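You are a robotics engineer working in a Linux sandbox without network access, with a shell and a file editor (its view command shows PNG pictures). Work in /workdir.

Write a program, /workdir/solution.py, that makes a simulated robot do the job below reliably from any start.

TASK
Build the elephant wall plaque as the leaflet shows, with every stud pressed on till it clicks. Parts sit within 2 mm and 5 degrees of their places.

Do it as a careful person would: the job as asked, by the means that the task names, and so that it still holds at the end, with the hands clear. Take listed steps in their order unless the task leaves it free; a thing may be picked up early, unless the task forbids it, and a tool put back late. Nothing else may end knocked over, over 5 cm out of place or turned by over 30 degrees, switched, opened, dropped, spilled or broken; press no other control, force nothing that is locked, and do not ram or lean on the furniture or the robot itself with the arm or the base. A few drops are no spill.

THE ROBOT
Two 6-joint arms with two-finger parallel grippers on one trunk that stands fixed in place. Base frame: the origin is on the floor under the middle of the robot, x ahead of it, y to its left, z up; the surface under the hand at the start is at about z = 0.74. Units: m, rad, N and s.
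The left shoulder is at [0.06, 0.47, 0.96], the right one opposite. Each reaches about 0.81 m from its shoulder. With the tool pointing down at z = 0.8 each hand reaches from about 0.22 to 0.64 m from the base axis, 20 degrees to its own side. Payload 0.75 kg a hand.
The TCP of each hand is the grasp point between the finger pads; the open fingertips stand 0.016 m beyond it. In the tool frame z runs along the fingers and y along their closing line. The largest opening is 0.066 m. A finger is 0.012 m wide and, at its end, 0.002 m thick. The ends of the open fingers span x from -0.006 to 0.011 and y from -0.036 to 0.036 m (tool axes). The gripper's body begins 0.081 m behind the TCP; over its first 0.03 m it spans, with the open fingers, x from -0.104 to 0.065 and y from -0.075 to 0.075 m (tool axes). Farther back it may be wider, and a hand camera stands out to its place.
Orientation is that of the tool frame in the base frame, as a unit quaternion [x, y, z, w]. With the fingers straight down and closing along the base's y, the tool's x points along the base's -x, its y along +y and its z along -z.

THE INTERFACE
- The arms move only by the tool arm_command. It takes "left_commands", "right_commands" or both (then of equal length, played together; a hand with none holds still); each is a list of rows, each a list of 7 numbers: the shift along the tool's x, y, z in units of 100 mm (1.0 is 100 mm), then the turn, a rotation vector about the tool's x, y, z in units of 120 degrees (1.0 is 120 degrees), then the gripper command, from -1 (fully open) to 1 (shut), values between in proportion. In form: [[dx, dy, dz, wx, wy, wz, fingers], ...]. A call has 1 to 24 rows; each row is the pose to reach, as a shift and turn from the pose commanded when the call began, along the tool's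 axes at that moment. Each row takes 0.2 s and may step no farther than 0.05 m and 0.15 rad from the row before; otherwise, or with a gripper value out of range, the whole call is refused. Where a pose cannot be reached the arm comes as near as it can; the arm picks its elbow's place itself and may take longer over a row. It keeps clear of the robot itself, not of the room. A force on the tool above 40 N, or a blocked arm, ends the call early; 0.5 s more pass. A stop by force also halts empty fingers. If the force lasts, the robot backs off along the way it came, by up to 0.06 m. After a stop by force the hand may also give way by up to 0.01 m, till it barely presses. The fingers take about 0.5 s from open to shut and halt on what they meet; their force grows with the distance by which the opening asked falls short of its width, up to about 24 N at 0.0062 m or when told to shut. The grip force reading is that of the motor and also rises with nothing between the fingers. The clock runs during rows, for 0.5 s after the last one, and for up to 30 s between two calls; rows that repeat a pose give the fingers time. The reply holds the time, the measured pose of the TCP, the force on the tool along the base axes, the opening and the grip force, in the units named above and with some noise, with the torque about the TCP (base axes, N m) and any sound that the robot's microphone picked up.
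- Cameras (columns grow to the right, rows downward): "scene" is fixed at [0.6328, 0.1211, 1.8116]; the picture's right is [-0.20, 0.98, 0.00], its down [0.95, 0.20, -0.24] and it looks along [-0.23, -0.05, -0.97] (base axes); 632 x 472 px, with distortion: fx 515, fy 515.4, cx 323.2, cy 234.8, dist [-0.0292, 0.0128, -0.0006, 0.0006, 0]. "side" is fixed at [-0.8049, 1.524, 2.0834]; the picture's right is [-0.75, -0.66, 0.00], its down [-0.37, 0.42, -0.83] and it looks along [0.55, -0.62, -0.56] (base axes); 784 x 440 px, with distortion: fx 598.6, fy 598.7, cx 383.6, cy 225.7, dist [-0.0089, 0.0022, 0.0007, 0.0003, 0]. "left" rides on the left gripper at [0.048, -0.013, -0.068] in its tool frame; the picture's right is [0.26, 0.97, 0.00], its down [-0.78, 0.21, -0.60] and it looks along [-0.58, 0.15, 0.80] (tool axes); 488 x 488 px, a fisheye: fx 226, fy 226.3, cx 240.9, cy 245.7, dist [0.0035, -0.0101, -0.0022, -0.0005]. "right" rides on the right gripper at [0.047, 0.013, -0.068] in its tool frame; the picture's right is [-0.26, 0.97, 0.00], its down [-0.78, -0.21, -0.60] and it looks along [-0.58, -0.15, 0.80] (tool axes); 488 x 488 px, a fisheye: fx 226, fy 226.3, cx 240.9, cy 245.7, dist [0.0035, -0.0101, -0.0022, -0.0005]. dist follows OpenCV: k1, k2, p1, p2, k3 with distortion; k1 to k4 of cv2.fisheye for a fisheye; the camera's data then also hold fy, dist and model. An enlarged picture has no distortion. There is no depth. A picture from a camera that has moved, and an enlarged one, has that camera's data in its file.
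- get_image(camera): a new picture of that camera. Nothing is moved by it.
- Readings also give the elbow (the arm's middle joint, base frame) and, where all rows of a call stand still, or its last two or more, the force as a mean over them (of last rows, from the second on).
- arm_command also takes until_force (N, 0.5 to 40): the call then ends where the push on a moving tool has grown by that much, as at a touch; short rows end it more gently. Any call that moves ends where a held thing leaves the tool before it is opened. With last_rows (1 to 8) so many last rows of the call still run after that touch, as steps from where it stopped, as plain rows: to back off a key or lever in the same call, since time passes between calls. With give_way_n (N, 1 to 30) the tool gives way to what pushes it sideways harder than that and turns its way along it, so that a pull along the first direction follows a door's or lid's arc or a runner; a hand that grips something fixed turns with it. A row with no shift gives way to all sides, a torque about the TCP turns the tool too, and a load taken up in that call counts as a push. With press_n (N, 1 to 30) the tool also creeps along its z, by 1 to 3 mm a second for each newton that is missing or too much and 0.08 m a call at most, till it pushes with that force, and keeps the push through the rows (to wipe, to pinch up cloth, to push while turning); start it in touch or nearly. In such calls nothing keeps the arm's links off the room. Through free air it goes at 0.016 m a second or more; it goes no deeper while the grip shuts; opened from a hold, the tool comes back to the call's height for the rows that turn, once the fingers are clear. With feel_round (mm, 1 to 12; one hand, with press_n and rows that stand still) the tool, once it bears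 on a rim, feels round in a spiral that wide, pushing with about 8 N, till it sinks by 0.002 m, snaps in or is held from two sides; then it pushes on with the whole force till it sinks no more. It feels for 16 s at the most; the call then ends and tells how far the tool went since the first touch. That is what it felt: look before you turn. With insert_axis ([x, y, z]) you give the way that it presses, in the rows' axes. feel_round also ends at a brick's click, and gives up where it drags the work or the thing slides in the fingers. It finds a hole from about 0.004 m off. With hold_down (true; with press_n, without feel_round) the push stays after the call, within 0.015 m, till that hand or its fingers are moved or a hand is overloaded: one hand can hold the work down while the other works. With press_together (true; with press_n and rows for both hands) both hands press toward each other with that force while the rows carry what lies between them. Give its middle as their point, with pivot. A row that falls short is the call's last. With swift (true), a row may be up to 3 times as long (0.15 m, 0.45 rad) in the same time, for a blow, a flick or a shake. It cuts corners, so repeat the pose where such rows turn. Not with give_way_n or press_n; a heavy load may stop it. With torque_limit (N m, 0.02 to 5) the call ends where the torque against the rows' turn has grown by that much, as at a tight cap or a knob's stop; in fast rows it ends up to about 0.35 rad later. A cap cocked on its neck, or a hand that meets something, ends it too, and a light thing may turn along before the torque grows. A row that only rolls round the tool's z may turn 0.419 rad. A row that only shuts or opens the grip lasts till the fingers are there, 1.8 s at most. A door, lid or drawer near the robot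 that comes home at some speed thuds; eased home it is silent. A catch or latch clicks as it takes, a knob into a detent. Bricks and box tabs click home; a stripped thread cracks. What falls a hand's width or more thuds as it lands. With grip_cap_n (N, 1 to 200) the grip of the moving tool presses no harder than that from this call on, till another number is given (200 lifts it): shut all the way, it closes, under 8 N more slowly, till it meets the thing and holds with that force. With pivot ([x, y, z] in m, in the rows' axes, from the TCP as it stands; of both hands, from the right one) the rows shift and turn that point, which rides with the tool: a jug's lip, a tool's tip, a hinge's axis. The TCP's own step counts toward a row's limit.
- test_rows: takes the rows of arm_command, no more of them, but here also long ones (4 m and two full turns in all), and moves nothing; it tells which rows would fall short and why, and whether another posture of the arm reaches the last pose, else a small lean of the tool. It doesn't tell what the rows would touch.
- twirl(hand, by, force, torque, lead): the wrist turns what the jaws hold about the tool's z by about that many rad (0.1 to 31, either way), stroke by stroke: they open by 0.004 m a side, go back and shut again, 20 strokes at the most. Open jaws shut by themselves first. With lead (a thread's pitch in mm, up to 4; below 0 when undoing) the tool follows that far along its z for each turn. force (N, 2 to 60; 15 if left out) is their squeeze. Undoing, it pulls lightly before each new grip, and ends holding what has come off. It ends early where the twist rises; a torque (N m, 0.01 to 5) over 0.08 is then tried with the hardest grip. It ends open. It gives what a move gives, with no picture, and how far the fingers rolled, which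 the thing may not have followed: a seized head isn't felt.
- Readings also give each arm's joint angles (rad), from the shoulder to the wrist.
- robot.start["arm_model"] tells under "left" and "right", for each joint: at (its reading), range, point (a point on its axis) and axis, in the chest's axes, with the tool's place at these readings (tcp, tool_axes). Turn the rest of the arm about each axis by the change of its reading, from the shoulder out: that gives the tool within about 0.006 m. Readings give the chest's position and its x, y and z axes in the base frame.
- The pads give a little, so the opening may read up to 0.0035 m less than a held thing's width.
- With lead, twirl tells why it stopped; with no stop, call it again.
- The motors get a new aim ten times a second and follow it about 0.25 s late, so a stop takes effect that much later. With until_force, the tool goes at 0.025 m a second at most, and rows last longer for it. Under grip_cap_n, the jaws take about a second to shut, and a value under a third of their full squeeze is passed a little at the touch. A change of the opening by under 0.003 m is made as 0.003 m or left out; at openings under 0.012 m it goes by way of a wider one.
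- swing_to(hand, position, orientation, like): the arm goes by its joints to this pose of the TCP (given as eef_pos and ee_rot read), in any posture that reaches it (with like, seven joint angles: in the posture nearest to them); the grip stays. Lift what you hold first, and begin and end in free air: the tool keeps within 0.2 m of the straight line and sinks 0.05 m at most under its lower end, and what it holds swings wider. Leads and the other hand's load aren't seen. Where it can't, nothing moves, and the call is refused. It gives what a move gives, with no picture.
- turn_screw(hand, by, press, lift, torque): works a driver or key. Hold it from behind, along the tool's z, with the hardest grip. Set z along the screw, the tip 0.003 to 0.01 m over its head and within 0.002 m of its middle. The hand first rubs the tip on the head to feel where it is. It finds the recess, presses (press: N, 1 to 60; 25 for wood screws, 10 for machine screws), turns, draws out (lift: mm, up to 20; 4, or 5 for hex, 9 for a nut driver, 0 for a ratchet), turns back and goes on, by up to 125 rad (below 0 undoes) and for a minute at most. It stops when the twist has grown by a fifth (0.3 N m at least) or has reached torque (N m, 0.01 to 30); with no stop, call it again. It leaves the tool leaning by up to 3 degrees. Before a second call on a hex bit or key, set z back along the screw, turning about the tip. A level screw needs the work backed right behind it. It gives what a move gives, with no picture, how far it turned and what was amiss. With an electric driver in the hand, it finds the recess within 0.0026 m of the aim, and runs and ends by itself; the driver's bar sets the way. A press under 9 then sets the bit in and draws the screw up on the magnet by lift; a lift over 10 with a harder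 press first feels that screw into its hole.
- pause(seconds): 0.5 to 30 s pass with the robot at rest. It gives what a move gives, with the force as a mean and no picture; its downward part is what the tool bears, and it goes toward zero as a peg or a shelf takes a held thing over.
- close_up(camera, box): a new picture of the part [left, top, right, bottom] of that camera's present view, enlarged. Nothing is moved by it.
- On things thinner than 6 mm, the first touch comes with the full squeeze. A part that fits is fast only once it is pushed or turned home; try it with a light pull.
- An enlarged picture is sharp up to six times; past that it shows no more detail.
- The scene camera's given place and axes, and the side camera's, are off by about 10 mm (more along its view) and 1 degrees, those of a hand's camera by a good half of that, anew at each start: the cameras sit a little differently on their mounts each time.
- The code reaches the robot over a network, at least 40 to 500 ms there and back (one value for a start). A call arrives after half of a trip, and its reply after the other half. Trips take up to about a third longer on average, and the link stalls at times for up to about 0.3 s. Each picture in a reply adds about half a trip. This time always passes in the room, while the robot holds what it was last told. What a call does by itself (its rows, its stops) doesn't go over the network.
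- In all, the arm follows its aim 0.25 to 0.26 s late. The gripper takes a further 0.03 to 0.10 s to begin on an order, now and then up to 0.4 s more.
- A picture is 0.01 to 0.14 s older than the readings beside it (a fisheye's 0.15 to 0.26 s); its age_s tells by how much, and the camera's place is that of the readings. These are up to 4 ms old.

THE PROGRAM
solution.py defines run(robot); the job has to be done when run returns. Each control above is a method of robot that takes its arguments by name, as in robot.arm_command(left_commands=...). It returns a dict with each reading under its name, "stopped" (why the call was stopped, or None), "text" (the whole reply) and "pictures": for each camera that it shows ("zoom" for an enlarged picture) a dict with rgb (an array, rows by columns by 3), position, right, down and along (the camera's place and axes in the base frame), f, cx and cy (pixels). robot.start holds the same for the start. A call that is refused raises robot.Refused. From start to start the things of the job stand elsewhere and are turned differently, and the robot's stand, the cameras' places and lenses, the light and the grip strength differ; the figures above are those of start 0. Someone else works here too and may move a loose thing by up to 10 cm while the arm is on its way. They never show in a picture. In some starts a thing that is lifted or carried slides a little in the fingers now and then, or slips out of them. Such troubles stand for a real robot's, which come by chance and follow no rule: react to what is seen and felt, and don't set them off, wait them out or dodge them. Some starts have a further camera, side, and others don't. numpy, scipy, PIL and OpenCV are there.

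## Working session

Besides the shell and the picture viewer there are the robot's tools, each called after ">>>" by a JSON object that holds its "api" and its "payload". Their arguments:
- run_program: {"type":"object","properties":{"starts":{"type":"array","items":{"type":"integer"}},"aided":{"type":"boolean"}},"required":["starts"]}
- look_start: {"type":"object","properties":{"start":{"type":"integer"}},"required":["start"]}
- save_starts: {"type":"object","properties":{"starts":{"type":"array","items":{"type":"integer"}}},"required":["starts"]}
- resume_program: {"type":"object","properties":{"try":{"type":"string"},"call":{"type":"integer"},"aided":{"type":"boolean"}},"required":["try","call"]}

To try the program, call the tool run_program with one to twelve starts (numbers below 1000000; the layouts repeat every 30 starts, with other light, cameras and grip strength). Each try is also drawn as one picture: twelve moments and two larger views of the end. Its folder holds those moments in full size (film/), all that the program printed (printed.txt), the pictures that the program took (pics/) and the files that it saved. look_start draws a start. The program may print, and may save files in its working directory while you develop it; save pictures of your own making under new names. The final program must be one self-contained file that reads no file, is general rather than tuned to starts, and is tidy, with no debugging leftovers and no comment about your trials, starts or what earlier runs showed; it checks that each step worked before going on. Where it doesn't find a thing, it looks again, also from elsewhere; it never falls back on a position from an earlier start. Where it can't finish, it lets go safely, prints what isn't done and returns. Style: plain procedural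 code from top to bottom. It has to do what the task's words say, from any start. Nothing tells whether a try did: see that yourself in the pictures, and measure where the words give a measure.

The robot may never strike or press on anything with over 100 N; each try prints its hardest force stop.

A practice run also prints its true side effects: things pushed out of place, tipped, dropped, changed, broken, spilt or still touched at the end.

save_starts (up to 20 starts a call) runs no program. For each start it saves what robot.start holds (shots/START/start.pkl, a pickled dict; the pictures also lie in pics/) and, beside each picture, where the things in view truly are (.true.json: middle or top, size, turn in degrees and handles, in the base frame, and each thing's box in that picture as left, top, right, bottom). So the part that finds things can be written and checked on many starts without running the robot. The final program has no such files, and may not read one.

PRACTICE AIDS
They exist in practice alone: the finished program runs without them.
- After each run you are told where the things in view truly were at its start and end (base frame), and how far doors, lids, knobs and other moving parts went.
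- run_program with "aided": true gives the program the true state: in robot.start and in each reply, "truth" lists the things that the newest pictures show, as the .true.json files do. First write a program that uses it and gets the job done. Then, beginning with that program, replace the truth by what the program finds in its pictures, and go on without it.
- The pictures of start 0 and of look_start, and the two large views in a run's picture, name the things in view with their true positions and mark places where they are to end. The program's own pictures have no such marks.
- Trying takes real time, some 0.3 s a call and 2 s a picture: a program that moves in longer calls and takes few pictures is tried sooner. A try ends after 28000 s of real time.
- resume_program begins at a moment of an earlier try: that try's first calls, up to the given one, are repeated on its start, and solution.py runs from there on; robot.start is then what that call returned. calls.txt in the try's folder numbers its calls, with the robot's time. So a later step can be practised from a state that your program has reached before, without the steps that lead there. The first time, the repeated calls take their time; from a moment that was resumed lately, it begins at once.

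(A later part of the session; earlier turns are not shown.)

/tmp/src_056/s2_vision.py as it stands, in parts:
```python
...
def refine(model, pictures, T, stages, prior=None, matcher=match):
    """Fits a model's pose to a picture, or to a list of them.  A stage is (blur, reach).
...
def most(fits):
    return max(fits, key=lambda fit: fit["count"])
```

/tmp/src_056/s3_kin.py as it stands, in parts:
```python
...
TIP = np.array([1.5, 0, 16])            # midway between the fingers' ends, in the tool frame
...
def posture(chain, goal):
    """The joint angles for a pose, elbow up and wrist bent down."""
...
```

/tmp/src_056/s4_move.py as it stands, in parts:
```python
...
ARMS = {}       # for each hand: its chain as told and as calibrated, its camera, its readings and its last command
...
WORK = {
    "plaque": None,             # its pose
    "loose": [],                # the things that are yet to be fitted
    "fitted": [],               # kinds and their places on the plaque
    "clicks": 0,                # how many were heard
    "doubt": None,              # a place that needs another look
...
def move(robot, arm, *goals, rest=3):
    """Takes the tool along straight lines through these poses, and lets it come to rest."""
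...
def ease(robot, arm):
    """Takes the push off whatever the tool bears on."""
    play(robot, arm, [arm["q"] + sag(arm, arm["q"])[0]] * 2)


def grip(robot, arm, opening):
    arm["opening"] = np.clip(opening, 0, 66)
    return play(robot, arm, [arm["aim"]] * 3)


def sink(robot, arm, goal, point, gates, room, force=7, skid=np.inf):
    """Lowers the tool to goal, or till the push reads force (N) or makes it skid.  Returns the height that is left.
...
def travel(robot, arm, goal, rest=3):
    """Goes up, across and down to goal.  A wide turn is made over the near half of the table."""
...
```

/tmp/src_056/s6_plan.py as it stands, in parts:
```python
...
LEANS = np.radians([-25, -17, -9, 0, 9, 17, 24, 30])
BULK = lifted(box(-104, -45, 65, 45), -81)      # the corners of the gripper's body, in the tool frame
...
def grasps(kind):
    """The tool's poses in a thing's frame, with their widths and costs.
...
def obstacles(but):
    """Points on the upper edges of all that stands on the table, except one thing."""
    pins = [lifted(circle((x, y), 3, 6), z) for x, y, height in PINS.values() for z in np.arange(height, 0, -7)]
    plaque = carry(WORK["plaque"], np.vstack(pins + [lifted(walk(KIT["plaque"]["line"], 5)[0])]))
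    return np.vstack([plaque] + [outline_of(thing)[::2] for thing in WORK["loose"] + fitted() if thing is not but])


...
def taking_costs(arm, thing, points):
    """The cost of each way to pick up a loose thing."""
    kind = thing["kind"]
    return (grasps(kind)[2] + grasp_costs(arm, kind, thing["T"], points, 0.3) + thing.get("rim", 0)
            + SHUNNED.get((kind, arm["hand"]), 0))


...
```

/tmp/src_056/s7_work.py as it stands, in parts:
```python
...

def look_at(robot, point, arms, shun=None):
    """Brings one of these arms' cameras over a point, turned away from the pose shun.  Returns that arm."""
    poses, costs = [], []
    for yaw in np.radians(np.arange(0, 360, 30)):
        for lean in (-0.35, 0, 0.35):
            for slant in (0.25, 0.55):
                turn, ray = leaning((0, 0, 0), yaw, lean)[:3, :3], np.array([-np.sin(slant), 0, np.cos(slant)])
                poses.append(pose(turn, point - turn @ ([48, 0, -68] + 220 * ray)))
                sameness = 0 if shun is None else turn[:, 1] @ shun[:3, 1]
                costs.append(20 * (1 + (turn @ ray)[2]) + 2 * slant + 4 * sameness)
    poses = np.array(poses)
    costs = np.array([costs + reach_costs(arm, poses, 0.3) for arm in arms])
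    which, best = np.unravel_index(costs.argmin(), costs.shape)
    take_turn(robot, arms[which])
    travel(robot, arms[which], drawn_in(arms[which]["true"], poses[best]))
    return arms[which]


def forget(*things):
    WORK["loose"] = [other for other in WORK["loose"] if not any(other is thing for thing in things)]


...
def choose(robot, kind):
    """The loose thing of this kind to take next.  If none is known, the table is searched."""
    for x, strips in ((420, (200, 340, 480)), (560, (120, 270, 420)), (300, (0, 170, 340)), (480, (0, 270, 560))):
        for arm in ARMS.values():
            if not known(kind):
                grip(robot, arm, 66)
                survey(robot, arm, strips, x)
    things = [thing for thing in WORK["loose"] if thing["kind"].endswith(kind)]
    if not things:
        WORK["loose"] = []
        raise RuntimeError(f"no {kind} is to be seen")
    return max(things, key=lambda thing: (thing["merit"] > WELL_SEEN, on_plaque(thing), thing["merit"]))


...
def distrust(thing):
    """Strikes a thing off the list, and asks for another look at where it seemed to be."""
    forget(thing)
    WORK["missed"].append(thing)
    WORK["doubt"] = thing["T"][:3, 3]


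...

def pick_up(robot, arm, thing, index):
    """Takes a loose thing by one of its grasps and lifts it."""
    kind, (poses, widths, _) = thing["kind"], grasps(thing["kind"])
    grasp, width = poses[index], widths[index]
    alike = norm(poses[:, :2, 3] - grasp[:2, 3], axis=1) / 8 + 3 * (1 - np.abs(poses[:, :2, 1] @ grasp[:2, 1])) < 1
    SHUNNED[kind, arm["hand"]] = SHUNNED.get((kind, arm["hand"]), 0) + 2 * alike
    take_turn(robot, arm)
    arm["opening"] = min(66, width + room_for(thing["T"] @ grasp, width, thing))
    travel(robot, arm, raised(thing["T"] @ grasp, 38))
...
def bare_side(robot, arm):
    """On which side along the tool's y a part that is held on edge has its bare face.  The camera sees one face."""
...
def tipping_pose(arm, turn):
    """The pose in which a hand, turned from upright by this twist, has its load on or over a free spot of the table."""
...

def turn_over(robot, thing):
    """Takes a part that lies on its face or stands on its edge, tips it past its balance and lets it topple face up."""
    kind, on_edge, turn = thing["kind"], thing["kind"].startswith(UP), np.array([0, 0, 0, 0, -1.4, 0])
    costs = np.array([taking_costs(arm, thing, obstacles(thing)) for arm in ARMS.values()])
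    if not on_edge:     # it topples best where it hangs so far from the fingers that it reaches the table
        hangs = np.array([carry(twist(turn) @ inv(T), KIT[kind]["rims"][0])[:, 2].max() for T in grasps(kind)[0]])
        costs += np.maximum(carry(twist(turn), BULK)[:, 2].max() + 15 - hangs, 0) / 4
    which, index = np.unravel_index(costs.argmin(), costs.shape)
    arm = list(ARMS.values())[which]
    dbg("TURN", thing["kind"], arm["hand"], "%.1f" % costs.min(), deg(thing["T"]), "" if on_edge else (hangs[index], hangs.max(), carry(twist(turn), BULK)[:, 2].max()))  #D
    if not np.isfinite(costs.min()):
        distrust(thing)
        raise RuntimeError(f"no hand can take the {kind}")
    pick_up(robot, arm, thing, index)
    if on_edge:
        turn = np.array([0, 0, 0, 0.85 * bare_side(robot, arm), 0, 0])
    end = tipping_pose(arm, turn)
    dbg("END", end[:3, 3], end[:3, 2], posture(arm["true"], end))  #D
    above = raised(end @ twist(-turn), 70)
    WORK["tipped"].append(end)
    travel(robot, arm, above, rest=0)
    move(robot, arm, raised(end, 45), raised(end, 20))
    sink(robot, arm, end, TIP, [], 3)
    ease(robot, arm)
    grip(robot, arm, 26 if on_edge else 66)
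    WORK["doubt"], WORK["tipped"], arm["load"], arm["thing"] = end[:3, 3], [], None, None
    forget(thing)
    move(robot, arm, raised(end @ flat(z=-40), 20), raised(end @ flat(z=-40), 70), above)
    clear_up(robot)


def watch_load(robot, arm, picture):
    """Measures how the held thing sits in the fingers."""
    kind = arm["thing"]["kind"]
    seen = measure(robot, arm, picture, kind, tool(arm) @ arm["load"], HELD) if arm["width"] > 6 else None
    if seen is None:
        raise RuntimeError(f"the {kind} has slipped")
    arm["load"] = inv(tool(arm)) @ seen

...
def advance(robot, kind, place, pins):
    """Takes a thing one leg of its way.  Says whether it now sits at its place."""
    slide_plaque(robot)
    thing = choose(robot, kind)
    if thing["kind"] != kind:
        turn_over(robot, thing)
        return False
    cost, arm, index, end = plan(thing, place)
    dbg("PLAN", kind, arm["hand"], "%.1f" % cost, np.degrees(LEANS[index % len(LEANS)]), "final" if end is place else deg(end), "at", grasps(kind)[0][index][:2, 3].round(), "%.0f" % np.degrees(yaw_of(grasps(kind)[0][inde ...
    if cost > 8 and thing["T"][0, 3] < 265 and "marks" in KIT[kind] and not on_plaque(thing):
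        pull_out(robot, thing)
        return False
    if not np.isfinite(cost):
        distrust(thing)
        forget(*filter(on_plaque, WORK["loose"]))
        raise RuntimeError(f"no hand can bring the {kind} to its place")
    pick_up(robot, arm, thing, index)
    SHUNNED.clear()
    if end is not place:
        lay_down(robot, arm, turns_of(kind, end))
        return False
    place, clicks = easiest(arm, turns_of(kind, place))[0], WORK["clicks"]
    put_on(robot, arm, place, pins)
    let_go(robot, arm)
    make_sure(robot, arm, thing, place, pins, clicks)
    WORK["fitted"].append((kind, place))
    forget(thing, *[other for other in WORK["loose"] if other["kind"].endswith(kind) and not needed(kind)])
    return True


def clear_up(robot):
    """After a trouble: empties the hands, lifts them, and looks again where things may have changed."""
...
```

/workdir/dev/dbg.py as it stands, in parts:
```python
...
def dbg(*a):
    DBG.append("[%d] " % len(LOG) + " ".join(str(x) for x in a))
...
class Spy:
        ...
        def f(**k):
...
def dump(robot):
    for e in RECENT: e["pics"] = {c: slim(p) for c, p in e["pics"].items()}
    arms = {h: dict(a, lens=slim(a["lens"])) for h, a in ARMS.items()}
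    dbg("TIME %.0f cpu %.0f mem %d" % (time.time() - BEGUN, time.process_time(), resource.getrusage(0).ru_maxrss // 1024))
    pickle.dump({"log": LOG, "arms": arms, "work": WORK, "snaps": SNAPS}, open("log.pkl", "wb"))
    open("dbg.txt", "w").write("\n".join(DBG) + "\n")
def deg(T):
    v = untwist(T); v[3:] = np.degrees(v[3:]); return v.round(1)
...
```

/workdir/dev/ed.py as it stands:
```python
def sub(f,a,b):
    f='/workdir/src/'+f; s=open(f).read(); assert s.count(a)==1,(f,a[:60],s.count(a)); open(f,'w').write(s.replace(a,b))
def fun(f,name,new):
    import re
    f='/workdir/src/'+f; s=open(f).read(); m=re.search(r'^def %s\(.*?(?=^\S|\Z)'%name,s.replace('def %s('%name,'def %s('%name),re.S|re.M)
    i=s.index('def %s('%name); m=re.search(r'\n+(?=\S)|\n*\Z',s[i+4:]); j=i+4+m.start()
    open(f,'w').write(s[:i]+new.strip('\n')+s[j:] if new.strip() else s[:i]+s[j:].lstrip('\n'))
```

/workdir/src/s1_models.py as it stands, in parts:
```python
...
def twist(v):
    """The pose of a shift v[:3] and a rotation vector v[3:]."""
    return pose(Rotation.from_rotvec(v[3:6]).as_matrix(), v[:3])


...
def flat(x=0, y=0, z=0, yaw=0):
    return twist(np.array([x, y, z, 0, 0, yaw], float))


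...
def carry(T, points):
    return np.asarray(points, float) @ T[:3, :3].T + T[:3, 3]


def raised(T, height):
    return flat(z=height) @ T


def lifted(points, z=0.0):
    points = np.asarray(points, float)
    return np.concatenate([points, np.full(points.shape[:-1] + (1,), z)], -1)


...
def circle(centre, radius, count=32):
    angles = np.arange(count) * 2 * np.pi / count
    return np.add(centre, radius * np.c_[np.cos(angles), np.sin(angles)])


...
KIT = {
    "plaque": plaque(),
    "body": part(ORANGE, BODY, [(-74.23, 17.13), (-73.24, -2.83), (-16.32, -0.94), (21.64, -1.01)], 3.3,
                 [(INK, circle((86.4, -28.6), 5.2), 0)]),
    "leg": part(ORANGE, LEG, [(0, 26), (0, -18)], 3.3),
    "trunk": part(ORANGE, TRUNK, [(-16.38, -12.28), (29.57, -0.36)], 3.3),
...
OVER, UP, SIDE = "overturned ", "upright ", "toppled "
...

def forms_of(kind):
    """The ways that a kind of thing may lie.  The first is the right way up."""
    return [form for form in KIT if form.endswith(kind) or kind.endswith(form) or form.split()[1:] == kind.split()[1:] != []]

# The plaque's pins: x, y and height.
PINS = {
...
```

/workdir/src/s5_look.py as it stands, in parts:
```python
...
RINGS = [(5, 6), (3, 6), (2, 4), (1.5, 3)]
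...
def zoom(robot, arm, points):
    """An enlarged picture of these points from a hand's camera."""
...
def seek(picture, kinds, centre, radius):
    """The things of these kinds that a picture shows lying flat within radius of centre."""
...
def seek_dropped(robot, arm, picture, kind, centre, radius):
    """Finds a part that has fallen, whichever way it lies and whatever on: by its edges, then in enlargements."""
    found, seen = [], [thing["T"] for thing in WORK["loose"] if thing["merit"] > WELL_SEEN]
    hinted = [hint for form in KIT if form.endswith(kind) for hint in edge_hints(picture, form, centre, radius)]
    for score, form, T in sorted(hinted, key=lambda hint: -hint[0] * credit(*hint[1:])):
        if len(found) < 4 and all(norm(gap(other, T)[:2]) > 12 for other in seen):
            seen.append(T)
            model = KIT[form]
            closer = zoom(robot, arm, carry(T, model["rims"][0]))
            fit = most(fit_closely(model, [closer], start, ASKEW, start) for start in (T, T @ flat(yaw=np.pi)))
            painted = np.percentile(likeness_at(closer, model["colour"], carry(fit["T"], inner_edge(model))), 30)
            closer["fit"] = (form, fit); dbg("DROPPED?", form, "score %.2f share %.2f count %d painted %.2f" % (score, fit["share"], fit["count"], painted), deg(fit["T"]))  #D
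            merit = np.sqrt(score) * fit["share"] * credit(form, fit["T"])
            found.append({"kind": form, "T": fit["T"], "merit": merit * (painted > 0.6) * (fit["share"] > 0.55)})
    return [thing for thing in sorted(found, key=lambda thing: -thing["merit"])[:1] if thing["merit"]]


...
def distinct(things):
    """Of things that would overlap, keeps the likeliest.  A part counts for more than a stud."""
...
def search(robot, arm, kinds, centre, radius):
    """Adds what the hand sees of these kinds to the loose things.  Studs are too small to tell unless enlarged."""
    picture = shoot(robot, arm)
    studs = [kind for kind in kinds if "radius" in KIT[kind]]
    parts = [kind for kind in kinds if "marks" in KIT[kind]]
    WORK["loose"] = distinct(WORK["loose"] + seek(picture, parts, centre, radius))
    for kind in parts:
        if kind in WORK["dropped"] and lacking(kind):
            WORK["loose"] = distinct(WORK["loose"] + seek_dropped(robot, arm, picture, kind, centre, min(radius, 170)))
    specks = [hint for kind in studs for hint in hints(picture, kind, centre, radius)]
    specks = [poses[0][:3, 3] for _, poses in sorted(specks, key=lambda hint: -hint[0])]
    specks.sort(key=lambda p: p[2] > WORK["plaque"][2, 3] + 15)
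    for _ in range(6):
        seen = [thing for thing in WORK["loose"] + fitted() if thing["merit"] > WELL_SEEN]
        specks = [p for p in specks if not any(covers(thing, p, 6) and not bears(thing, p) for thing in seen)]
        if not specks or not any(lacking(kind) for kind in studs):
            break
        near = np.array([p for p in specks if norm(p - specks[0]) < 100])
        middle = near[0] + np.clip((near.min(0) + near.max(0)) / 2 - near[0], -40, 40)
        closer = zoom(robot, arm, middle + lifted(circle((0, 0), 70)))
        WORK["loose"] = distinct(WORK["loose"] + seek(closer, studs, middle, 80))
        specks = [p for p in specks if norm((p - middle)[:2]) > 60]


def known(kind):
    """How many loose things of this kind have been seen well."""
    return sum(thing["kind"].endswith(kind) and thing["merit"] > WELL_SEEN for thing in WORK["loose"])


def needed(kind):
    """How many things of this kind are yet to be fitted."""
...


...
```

```bash
cd /workdir && cat > dev/e_.py <<'E'
from ed import *
fun('s1_models.py','forms_of','''
def forms_of(kind):
    """The models of all the ways in which a kind of thing may lie."""
    return [form for form in KIT if form.endswith(kind)]
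''')
sub('s5_look.py','''[hint for form in KIT if form.endswith(kind) for hint in edge_hints''','''[hint for form in forms_of(kind) for hint in edge_hints''')
sub('s5_look.py','''        WORK["loose"] = distinct(WORK["loose"] + seek(closer, studs, middle, 80))
''','''        forms = [form for kind in studs for form in forms_of(kind) if form == kind or kind in WORK["dropped"]]
        WORK["loose"] = distinct(WORK["loose"] + seek(closer, forms, middle, 80))
''')
sub('s7_work.py','''def look_at(robot, point, arms, shun=None):''','''def look_at(robot, point, arms, shun=None, distance=220):''')
sub('s7_work.py','''[48, 0, -68] + 220 * ray''','''[48, 0, -68] + distance * ray''')
sub('s7_work.py','''        WORK["loose"] = []
        raise RuntimeError(f"no {kind} is to be seen")''','''        WORK["loose"] = []
        WORK["dropped"].add(kind)
        raise RuntimeError(f"no {kind} is to be seen")''')
sub('s7_work.py','''def pick_up(robot, arm, thing, index):''','''def inspect(robot, thing, kind):
    """Looks closely whether a stud stands on its foot or on its top, or which way it lies on its side."""
    middle, fits = carry(thing["T"], (0, 0, -KIT[thing["kind"]]["thick"] / 2)), []
    arm = look_at(robot, middle, list(ARMS.values()), distance=155)
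    grip(robot, arm, 66)
    closer = zoom(robot, arm, middle + lifted(circle((0, 0), 20)))
    for form in forms_of(kind):
        model, free = KIT[form], form.startswith(SIDE)
        for yaw in np.radians(np.arange(0, 360 if free else 1, 30)):
            T = raised(flat(*middle, yaw), model["thick"] / 2)
            prior = (T, (6, 6, 5, 0.01, 0.01, 0.3 if free else 1e-4))
            rough = refine(model, closer, T, [(10, 12), (6, 8), (3, 6), (2, 4)], prior, match_outline)["T"]
            starts = [rough @ flat(*spot) for spot in np.vstack([(0, 0), circle((0, 0), 0.8, 4)])]
            fits.append(dict(most(refine(model, closer, T, RINGS, prior, match_rings) for T in starts), kind=form))
    fit = max(fits, key=lambda fit: fit["share"])
    closer["fit"] = (fit["kind"], fit); closer["asked"] = (kind, middle); dbg("INSPECT", thing["kind"], "->", fit["kind"], deg(fit["T"]), np.array([f["share"] for f in fits]))  #D
    if fit["share"] < 0.55:
        distrust(thing)
        raise RuntimeError(f"the {kind} isn't where it was")
    thing.pop("rim", None)
    thing.update(kind=fit["kind"], T=fit["T"], inspected=True)


def pick_up(robot, arm, thing, index):''')
fun('s7_work.py','turn_over','''
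def turn_over(robot, thing):
    """Takes a thing that lies on its face, edge or side, tips it past its balance and lets it topple.

    A stud is pinched with the hand leaning one way and set down with it leaning the other, a quarter turn on."""
    kind, poses, turn = thing["kind"], grasps(thing["kind"])[0], np.array([0, 0, 0, 0, -1.4, 0])
    costs = np.array([taking_costs(arm, thing, obstacles(thing)) for arm in ARMS.values()])
    on_face = kind.startswith(OVER) and not kind.endswith("stud")
    if on_face:     # it topples best where it hangs so far from the fingers that it reaches the table
        hangs = np.array([carry(twist(turn) @ inv(T), KIT[kind]["rims"][0])[:, 2].max() for T in poses])
        costs += np.maximum(carry(twist(turn), BULK)[:, 2].max() + 15 - hangs, 0) / 4
    elif kind.startswith(SIDE):
        costs += 20 * (poses[:, 0, 2] > 0)      # these would stand it on its top
    which, index = np.unravel_index(costs.argmin(), costs.shape)
    arm = list(ARMS.values())[which]
    dbg("TURN", thing["kind"], arm["hand"], "%.1f" % costs.min(), deg(thing["T"]), poses[index][:3, 2], poses[index][2, 0])  #D
    if not np.isfinite(costs.min()):
        distrust(thing)
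        raise RuntimeError(f"no hand can take the {kind}")
    pick_up(robot, arm, thing, index)
    if kind.startswith(UP):
        turn = np.array([0, 0, 0, 0.85 * bare_side(robot, arm), 0, 0])
    elif not on_face:
        turn[4] = -0.73 if poses[index][2, 0] > 0 else 0.65
    end = tipping_pose(arm, turn)
    dbg("END", end[:3, 3], end[:3, 2], posture(arm["true"], end))  #D
    above = raised(end @ twist(-turn), 70)
    WORK["tipped"].append(end)
    travel(robot, arm, above, rest=0)
    move(robot, arm, raised(end, 45), raised(end, 20))
    sink(robot, arm, end, TIP, [], 3)
    ease(robot, arm)
    grip(robot, arm, 66 if on_face else arm["width"] + 16)
    WORK["doubt"], WORK["tipped"], arm["load"], arm["thing"] = end[:3, 3], [], None, None
    forget(thing)
    move(robot, arm, raised(end @ flat(z=-40), 20), raised(end @ flat(z=-40), 70), above)
    clear_up(robot)
''')
sub('s7_work.py','''    thing = choose(robot, kind)
    if thing["kind"] != kind:''','''    thing = choose(robot, kind)
    if kind in WORK["dropped"] and kind.endswith("stud") and "inspected" not in thing:
        inspect(robot, thing, kind)
    if thing["kind"] != kind:''')
E
(cd dev && python e_.py) && cat > dev/y6.py <<'E'
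job = run
_rng = np.random.default_rng()
KINDS = ["mirror stud", "yellow stud", "black stud"] * 2
def tilts(robot, kind="stud"):
    r = robot.get_image(camera="scene")
    return [(t["centre"], t.get("tilt")) for t in r.get("truth", []) if kind in t["name"] and t.get("tilt", 0) > 25]
def upset(robot, kind):
    thing = choose(robot, kind); poses = grasps(kind)[0]
    costs = np.array([taking_costs(arm, thing, obstacles(thing)) for arm in ARMS.values()])
    costs += 30 * (np.arange(len(poses)) % len(LEANS) != 0)
    which, index = np.unravel_index(costs.argmin(), costs.shape); arm = list(ARMS.values())[which]
    pick_up(robot, arm, thing, index)
    turn = np.array([0, 0, 0, 0, -0.85, 0])
    end = tipping_pose(arm, turn); above = raised(end @ twist(-turn), 70)
    travel(robot, arm, above, rest=0); move(robot, arm, raised(end, 45), raised(end, 20)); sink(robot, arm, end, TIP, [], 3); ease(robot, arm)
    grip(robot, arm, arm["width"] + 16)
    WORK["doubt"], arm["load"], arm["thing"] = end[:3, 3], None, None
    forget(thing); WORK["dropped"].add(kind)
    move(robot, arm, raised(end @ flat(z=-40), 20), raised(end @ flat(z=-40), 70), above)
    old = [t for t in WORK["loose"]]
    clear_up(robot)
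    return end[:3, 3]
def build(robot):
    for n, kind in enumerate(KINDS):
        todo, troubled, flip = True, False, n >= 3
        for k in range(10):
            try:
                if troubled: clear_up(robot); troubled = False
                if todo:
                    todo = False; spot = upset(robot, kind); dbg("UPSET", kind, tilts(robot))
                mine = [t for t in WORK["loose"] if t["kind"].endswith(kind)]
                odd = sorted(mine, key=lambda t: (t["kind"] == kind, norm(t["T"][:2, 3] - WORK.get("spot", spot)[:2])))
                if not odd: dbg("NONE"); break
                thing = odd[0]
                if "inspected" not in thing: inspect(robot, thing, kind)
                if thing["kind"] == kind:
                    dbg("FLAT after", k, "known", known(kind), "of", needed(kind))
                    if len(odd) < 2 or odd[1]["kind"] == kind: break
                    continue
                if flip and thing["kind"].startswith(SIDE): thing["T"] = thing["T"] @ flat(yaw=np.pi); flip = False; dbg("(flipped on purpose)")
                turn_over(robot, thing); spot = WORK["last"]; dbg("TURNED", kind, tilts(robot))
            except (RuntimeError, robot.Refused) as trouble:
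                dbg("TROUBLE", trouble); troubled = True
_lr = look_round
def look_round(robot, point):
    WORK["last"] = point; _lr(robot, point)
def run(robot):
    robot = Spy(robot)
    try:
        job(robot)
    except BaseException as e:
        import traceback; print(traceback.format_exc()[-600:])
    finally:
        dump(robot)
E
sh dev/mk.sh y6.py
```

```text
(no output)
```

>>> {"api": "run_program", "payload": {"starts": [5,12], "aided": true}}

```text
start 5: the program ran to its end; ended at 1298 s after 787 calls; force stops 0; side effects: none; picture: runs/058_start5/film.png
truly, at the start (base frame, m): elephant plaque middle [0.47, 0.121, 0.765], turned -73.0 degrees; elephant body middle [0.372, 0.441, 0.75], turned -84.0 degrees; elephant trunk middle [0.465, 0.513, 0.75], turned -84.0 degrees; red howdah middle [0.609, -0.114, 0.75], turned -110.0 degrees; elephant head middle [0.478, 0.39, 0.75], turned -84.0 degrees; saddle cloth middle [0.746, 0.47, 0.745], turned 179.0 degrees; elephant ear middle [0.576, 0.455, 0.75], turned 115.0 degrees; elephant leg middle [0.39, -0.119, 0.75], turned 111.0 degrees; elephant leg middle [0.421, -0.184, 0.75], turned -87.0 degrees; elephant leg middle [0.424, -0.24, 0.75], turned -87.0 degrees; elephant leg middle [0.427, -0.296, 0.75], turned -87.0 degrees; mirror stud middle [0.541, -0.123, 0.75], turned -87.0 degrees; mirror stud middle [0.495, -0.165, 0.75], turned -168.0 degrees; mirror stud middle [0.546, -0.211, 0.75], turned -87.0 degrees; mirror stud middle [0.548, -0.255, 0.75], turned -87.0 degrees; mirror stud middle [0.55, -0.297, 0.75], turned -87.0 degrees
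truly, at the end (base frame, m): elephant plaque middle [0.47, 0.121, 0.765], turned -73.0 degrees; elephant body middle [0.372, 0.441, 0.75], turned -84.0 degrees; elephant trunk middle [0.465, 0.513, 0.75], turned -84.0 degrees; red howdah middle [0.608, -0.113, 0.75], turned -110.0 degrees; elephant head middle [0.478, 0.39, 0.75], turned -84.0 degrees; saddle cloth middle [0.746, 0.47, 0.745], turned 179.0 degrees; elephant ear middle [0.576, 0.455, 0.75], turned 115.0 degrees; elephant leg middle [0.39, -0.118, 0.75], turned 111.0 degrees; elephant leg middle [0.42, -0.184, 0.75], turned -87.0 degrees; elephant leg middle [0.424, -0.24, 0.75], turned -87.0 degrees; elephant leg middle [0.427, -0.296, 0.75], turned -87.0 degrees; mirror stud middle [0.541, -0.123, 0.75], turned -87.0 degrees; mirror stud middle [0.495, -0.164, 0.75], turned -168.0 degrees; mirror stud middle [0.549, -0.162, 0.75], turned -91.0 degrees; mirror stud middle [0.548, -0.255, 0.75], turned -87.0 degrees; mirror stud middle [0.61, -0.293, 0.75], turned -120.0 degrees
Traceback (most recent call last):
  File "solution.py", line 2206, in run
    job(robot)
    ~~~^^^^^^^
  File "solution.py", line 2102, in run
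    build(robot)
    ~~~~~^^^^^^^
  File "solution.py", line 2186, in build
    todo = False; spot = upset(robot, kind); dbg("UPSET", kind, tilts(robot))
                         ~~~~~^^^^^^^^^^^^^
  File "solution.py", line 2166, in upset
    costs += 30 * (np.arange(len(poses)) % len(LEANS) != 0)
ValueError: operands could not be broadcast together with shapes (2,48) (192,) (2,48)

start 12: the program ran to its end; ended at 557 s after 343 calls; force stops 0; side effects: none; picture: runs/058_start12/film.png
truly, at the start (base frame, m): elephant plaque middle [0.386, 0.053, 0.765], turned -14.0 degrees; elephant body middle [0.275, 0.405, 0.75], turned -86.0 degrees; elephant trunk middle [0.371, 0.474, 0.75], turned -86.0 degrees; red howdah middle [0.494, -0.186, 0.75], turned -91.0 degrees; elephant head middle [0.379, 0.35, 0.75], turned -86.0 degrees; saddle cloth middle [0.637, 0.343, 0.745], turned 125.0 degrees; elephant ear middle [0.645, 0.456, 0.745], turned 175.0 degrees; elephant leg middle [0.299, -0.163, 0.75], turned -91.0 degrees; elephant leg middle [0.298, -0.219, 0.75], turned -91.0 degrees; elephant leg middle [0.296, -0.275, 0.75], turned -91.0 degrees; elephant leg middle [0.295, -0.331, 0.75], turned -91.0 degrees; mirror stud middle [0.432, -0.196, 0.75], turned -146.0 degrees; mirror stud middle [0.464, -0.272, 0.75], turned 175.0 degrees; mirror stud middle [0.42, -0.256, 0.75], turned -91.0 degrees; mirror stud middle [0.419, -0.3, 0.75], turned -91.0 degrees; mirror stud middle [0.418, -0.342, 0.75], turned -91.0 degrees
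truly, at the end (base frame, m): elephant plaque middle [0.386, 0.053, 0.765], turned -14.0 degrees; elephant body middle [0.275, 0.405, 0.75], turned -86.0 degrees; elephant trunk middle [0.371, 0.474, 0.75], turned -86.0 degrees; red howdah middle [0.494, -0.186, 0.75], turned -91.0 degrees; elephant head middle [0.379, 0.35, 0.75], turned -86.0 degrees; saddle cloth middle [0.637, 0.343, 0.745], turned 125.0 degrees; elephant ear middle [0.645, 0.456, 0.745], turned 175.0 degrees; elephant leg middle [0.299, -0.163, 0.75], turned -91.0 degrees; elephant leg middle [0.298, -0.219, 0.75], turned -91.0 degrees; elephant leg middle [0.296, -0.275, 0.75], turned -91.0 degrees; elephant leg middle [0.295, -0.331, 0.75], turned -91.0 degrees; mirror stud middle [0.432, -0.196, 0.75], turned -146.0 degrees; mirror stud middle [0.464, -0.272, 0.75], turned 175.0 degrees; mirror stud middle [0.421, -0.256, 0.75], turned -91.0 degrees; mirror stud middle [0.419, -0.3, 0.75], turned -91.0 degrees; mirror stud middle [0.418, -0.387, 0.748], turned -174.0 degrees
Traceback (most recent call last):
  File "solution.py", line 2206, in run
    job(robot)
    ~~~^^^^^^^
  File "solution.py", line 2102, in run
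    build(robot)
    ~~~~~^^^^^^^
  File "solution.py", line 2186, in build
    todo = False; spot = upset(robot, kind); dbg("UPSET", kind, tilts(robot))
                         ~~~~~^^^^^^^^^^^^^
  File "solution.py", line 2166, in upset
    costs += 30 * (np.arange(len(poses)) % len(LEANS) != 0)
ValueError: operands could not be broadcast together with shapes (2,8) (192,) (2,8)
```

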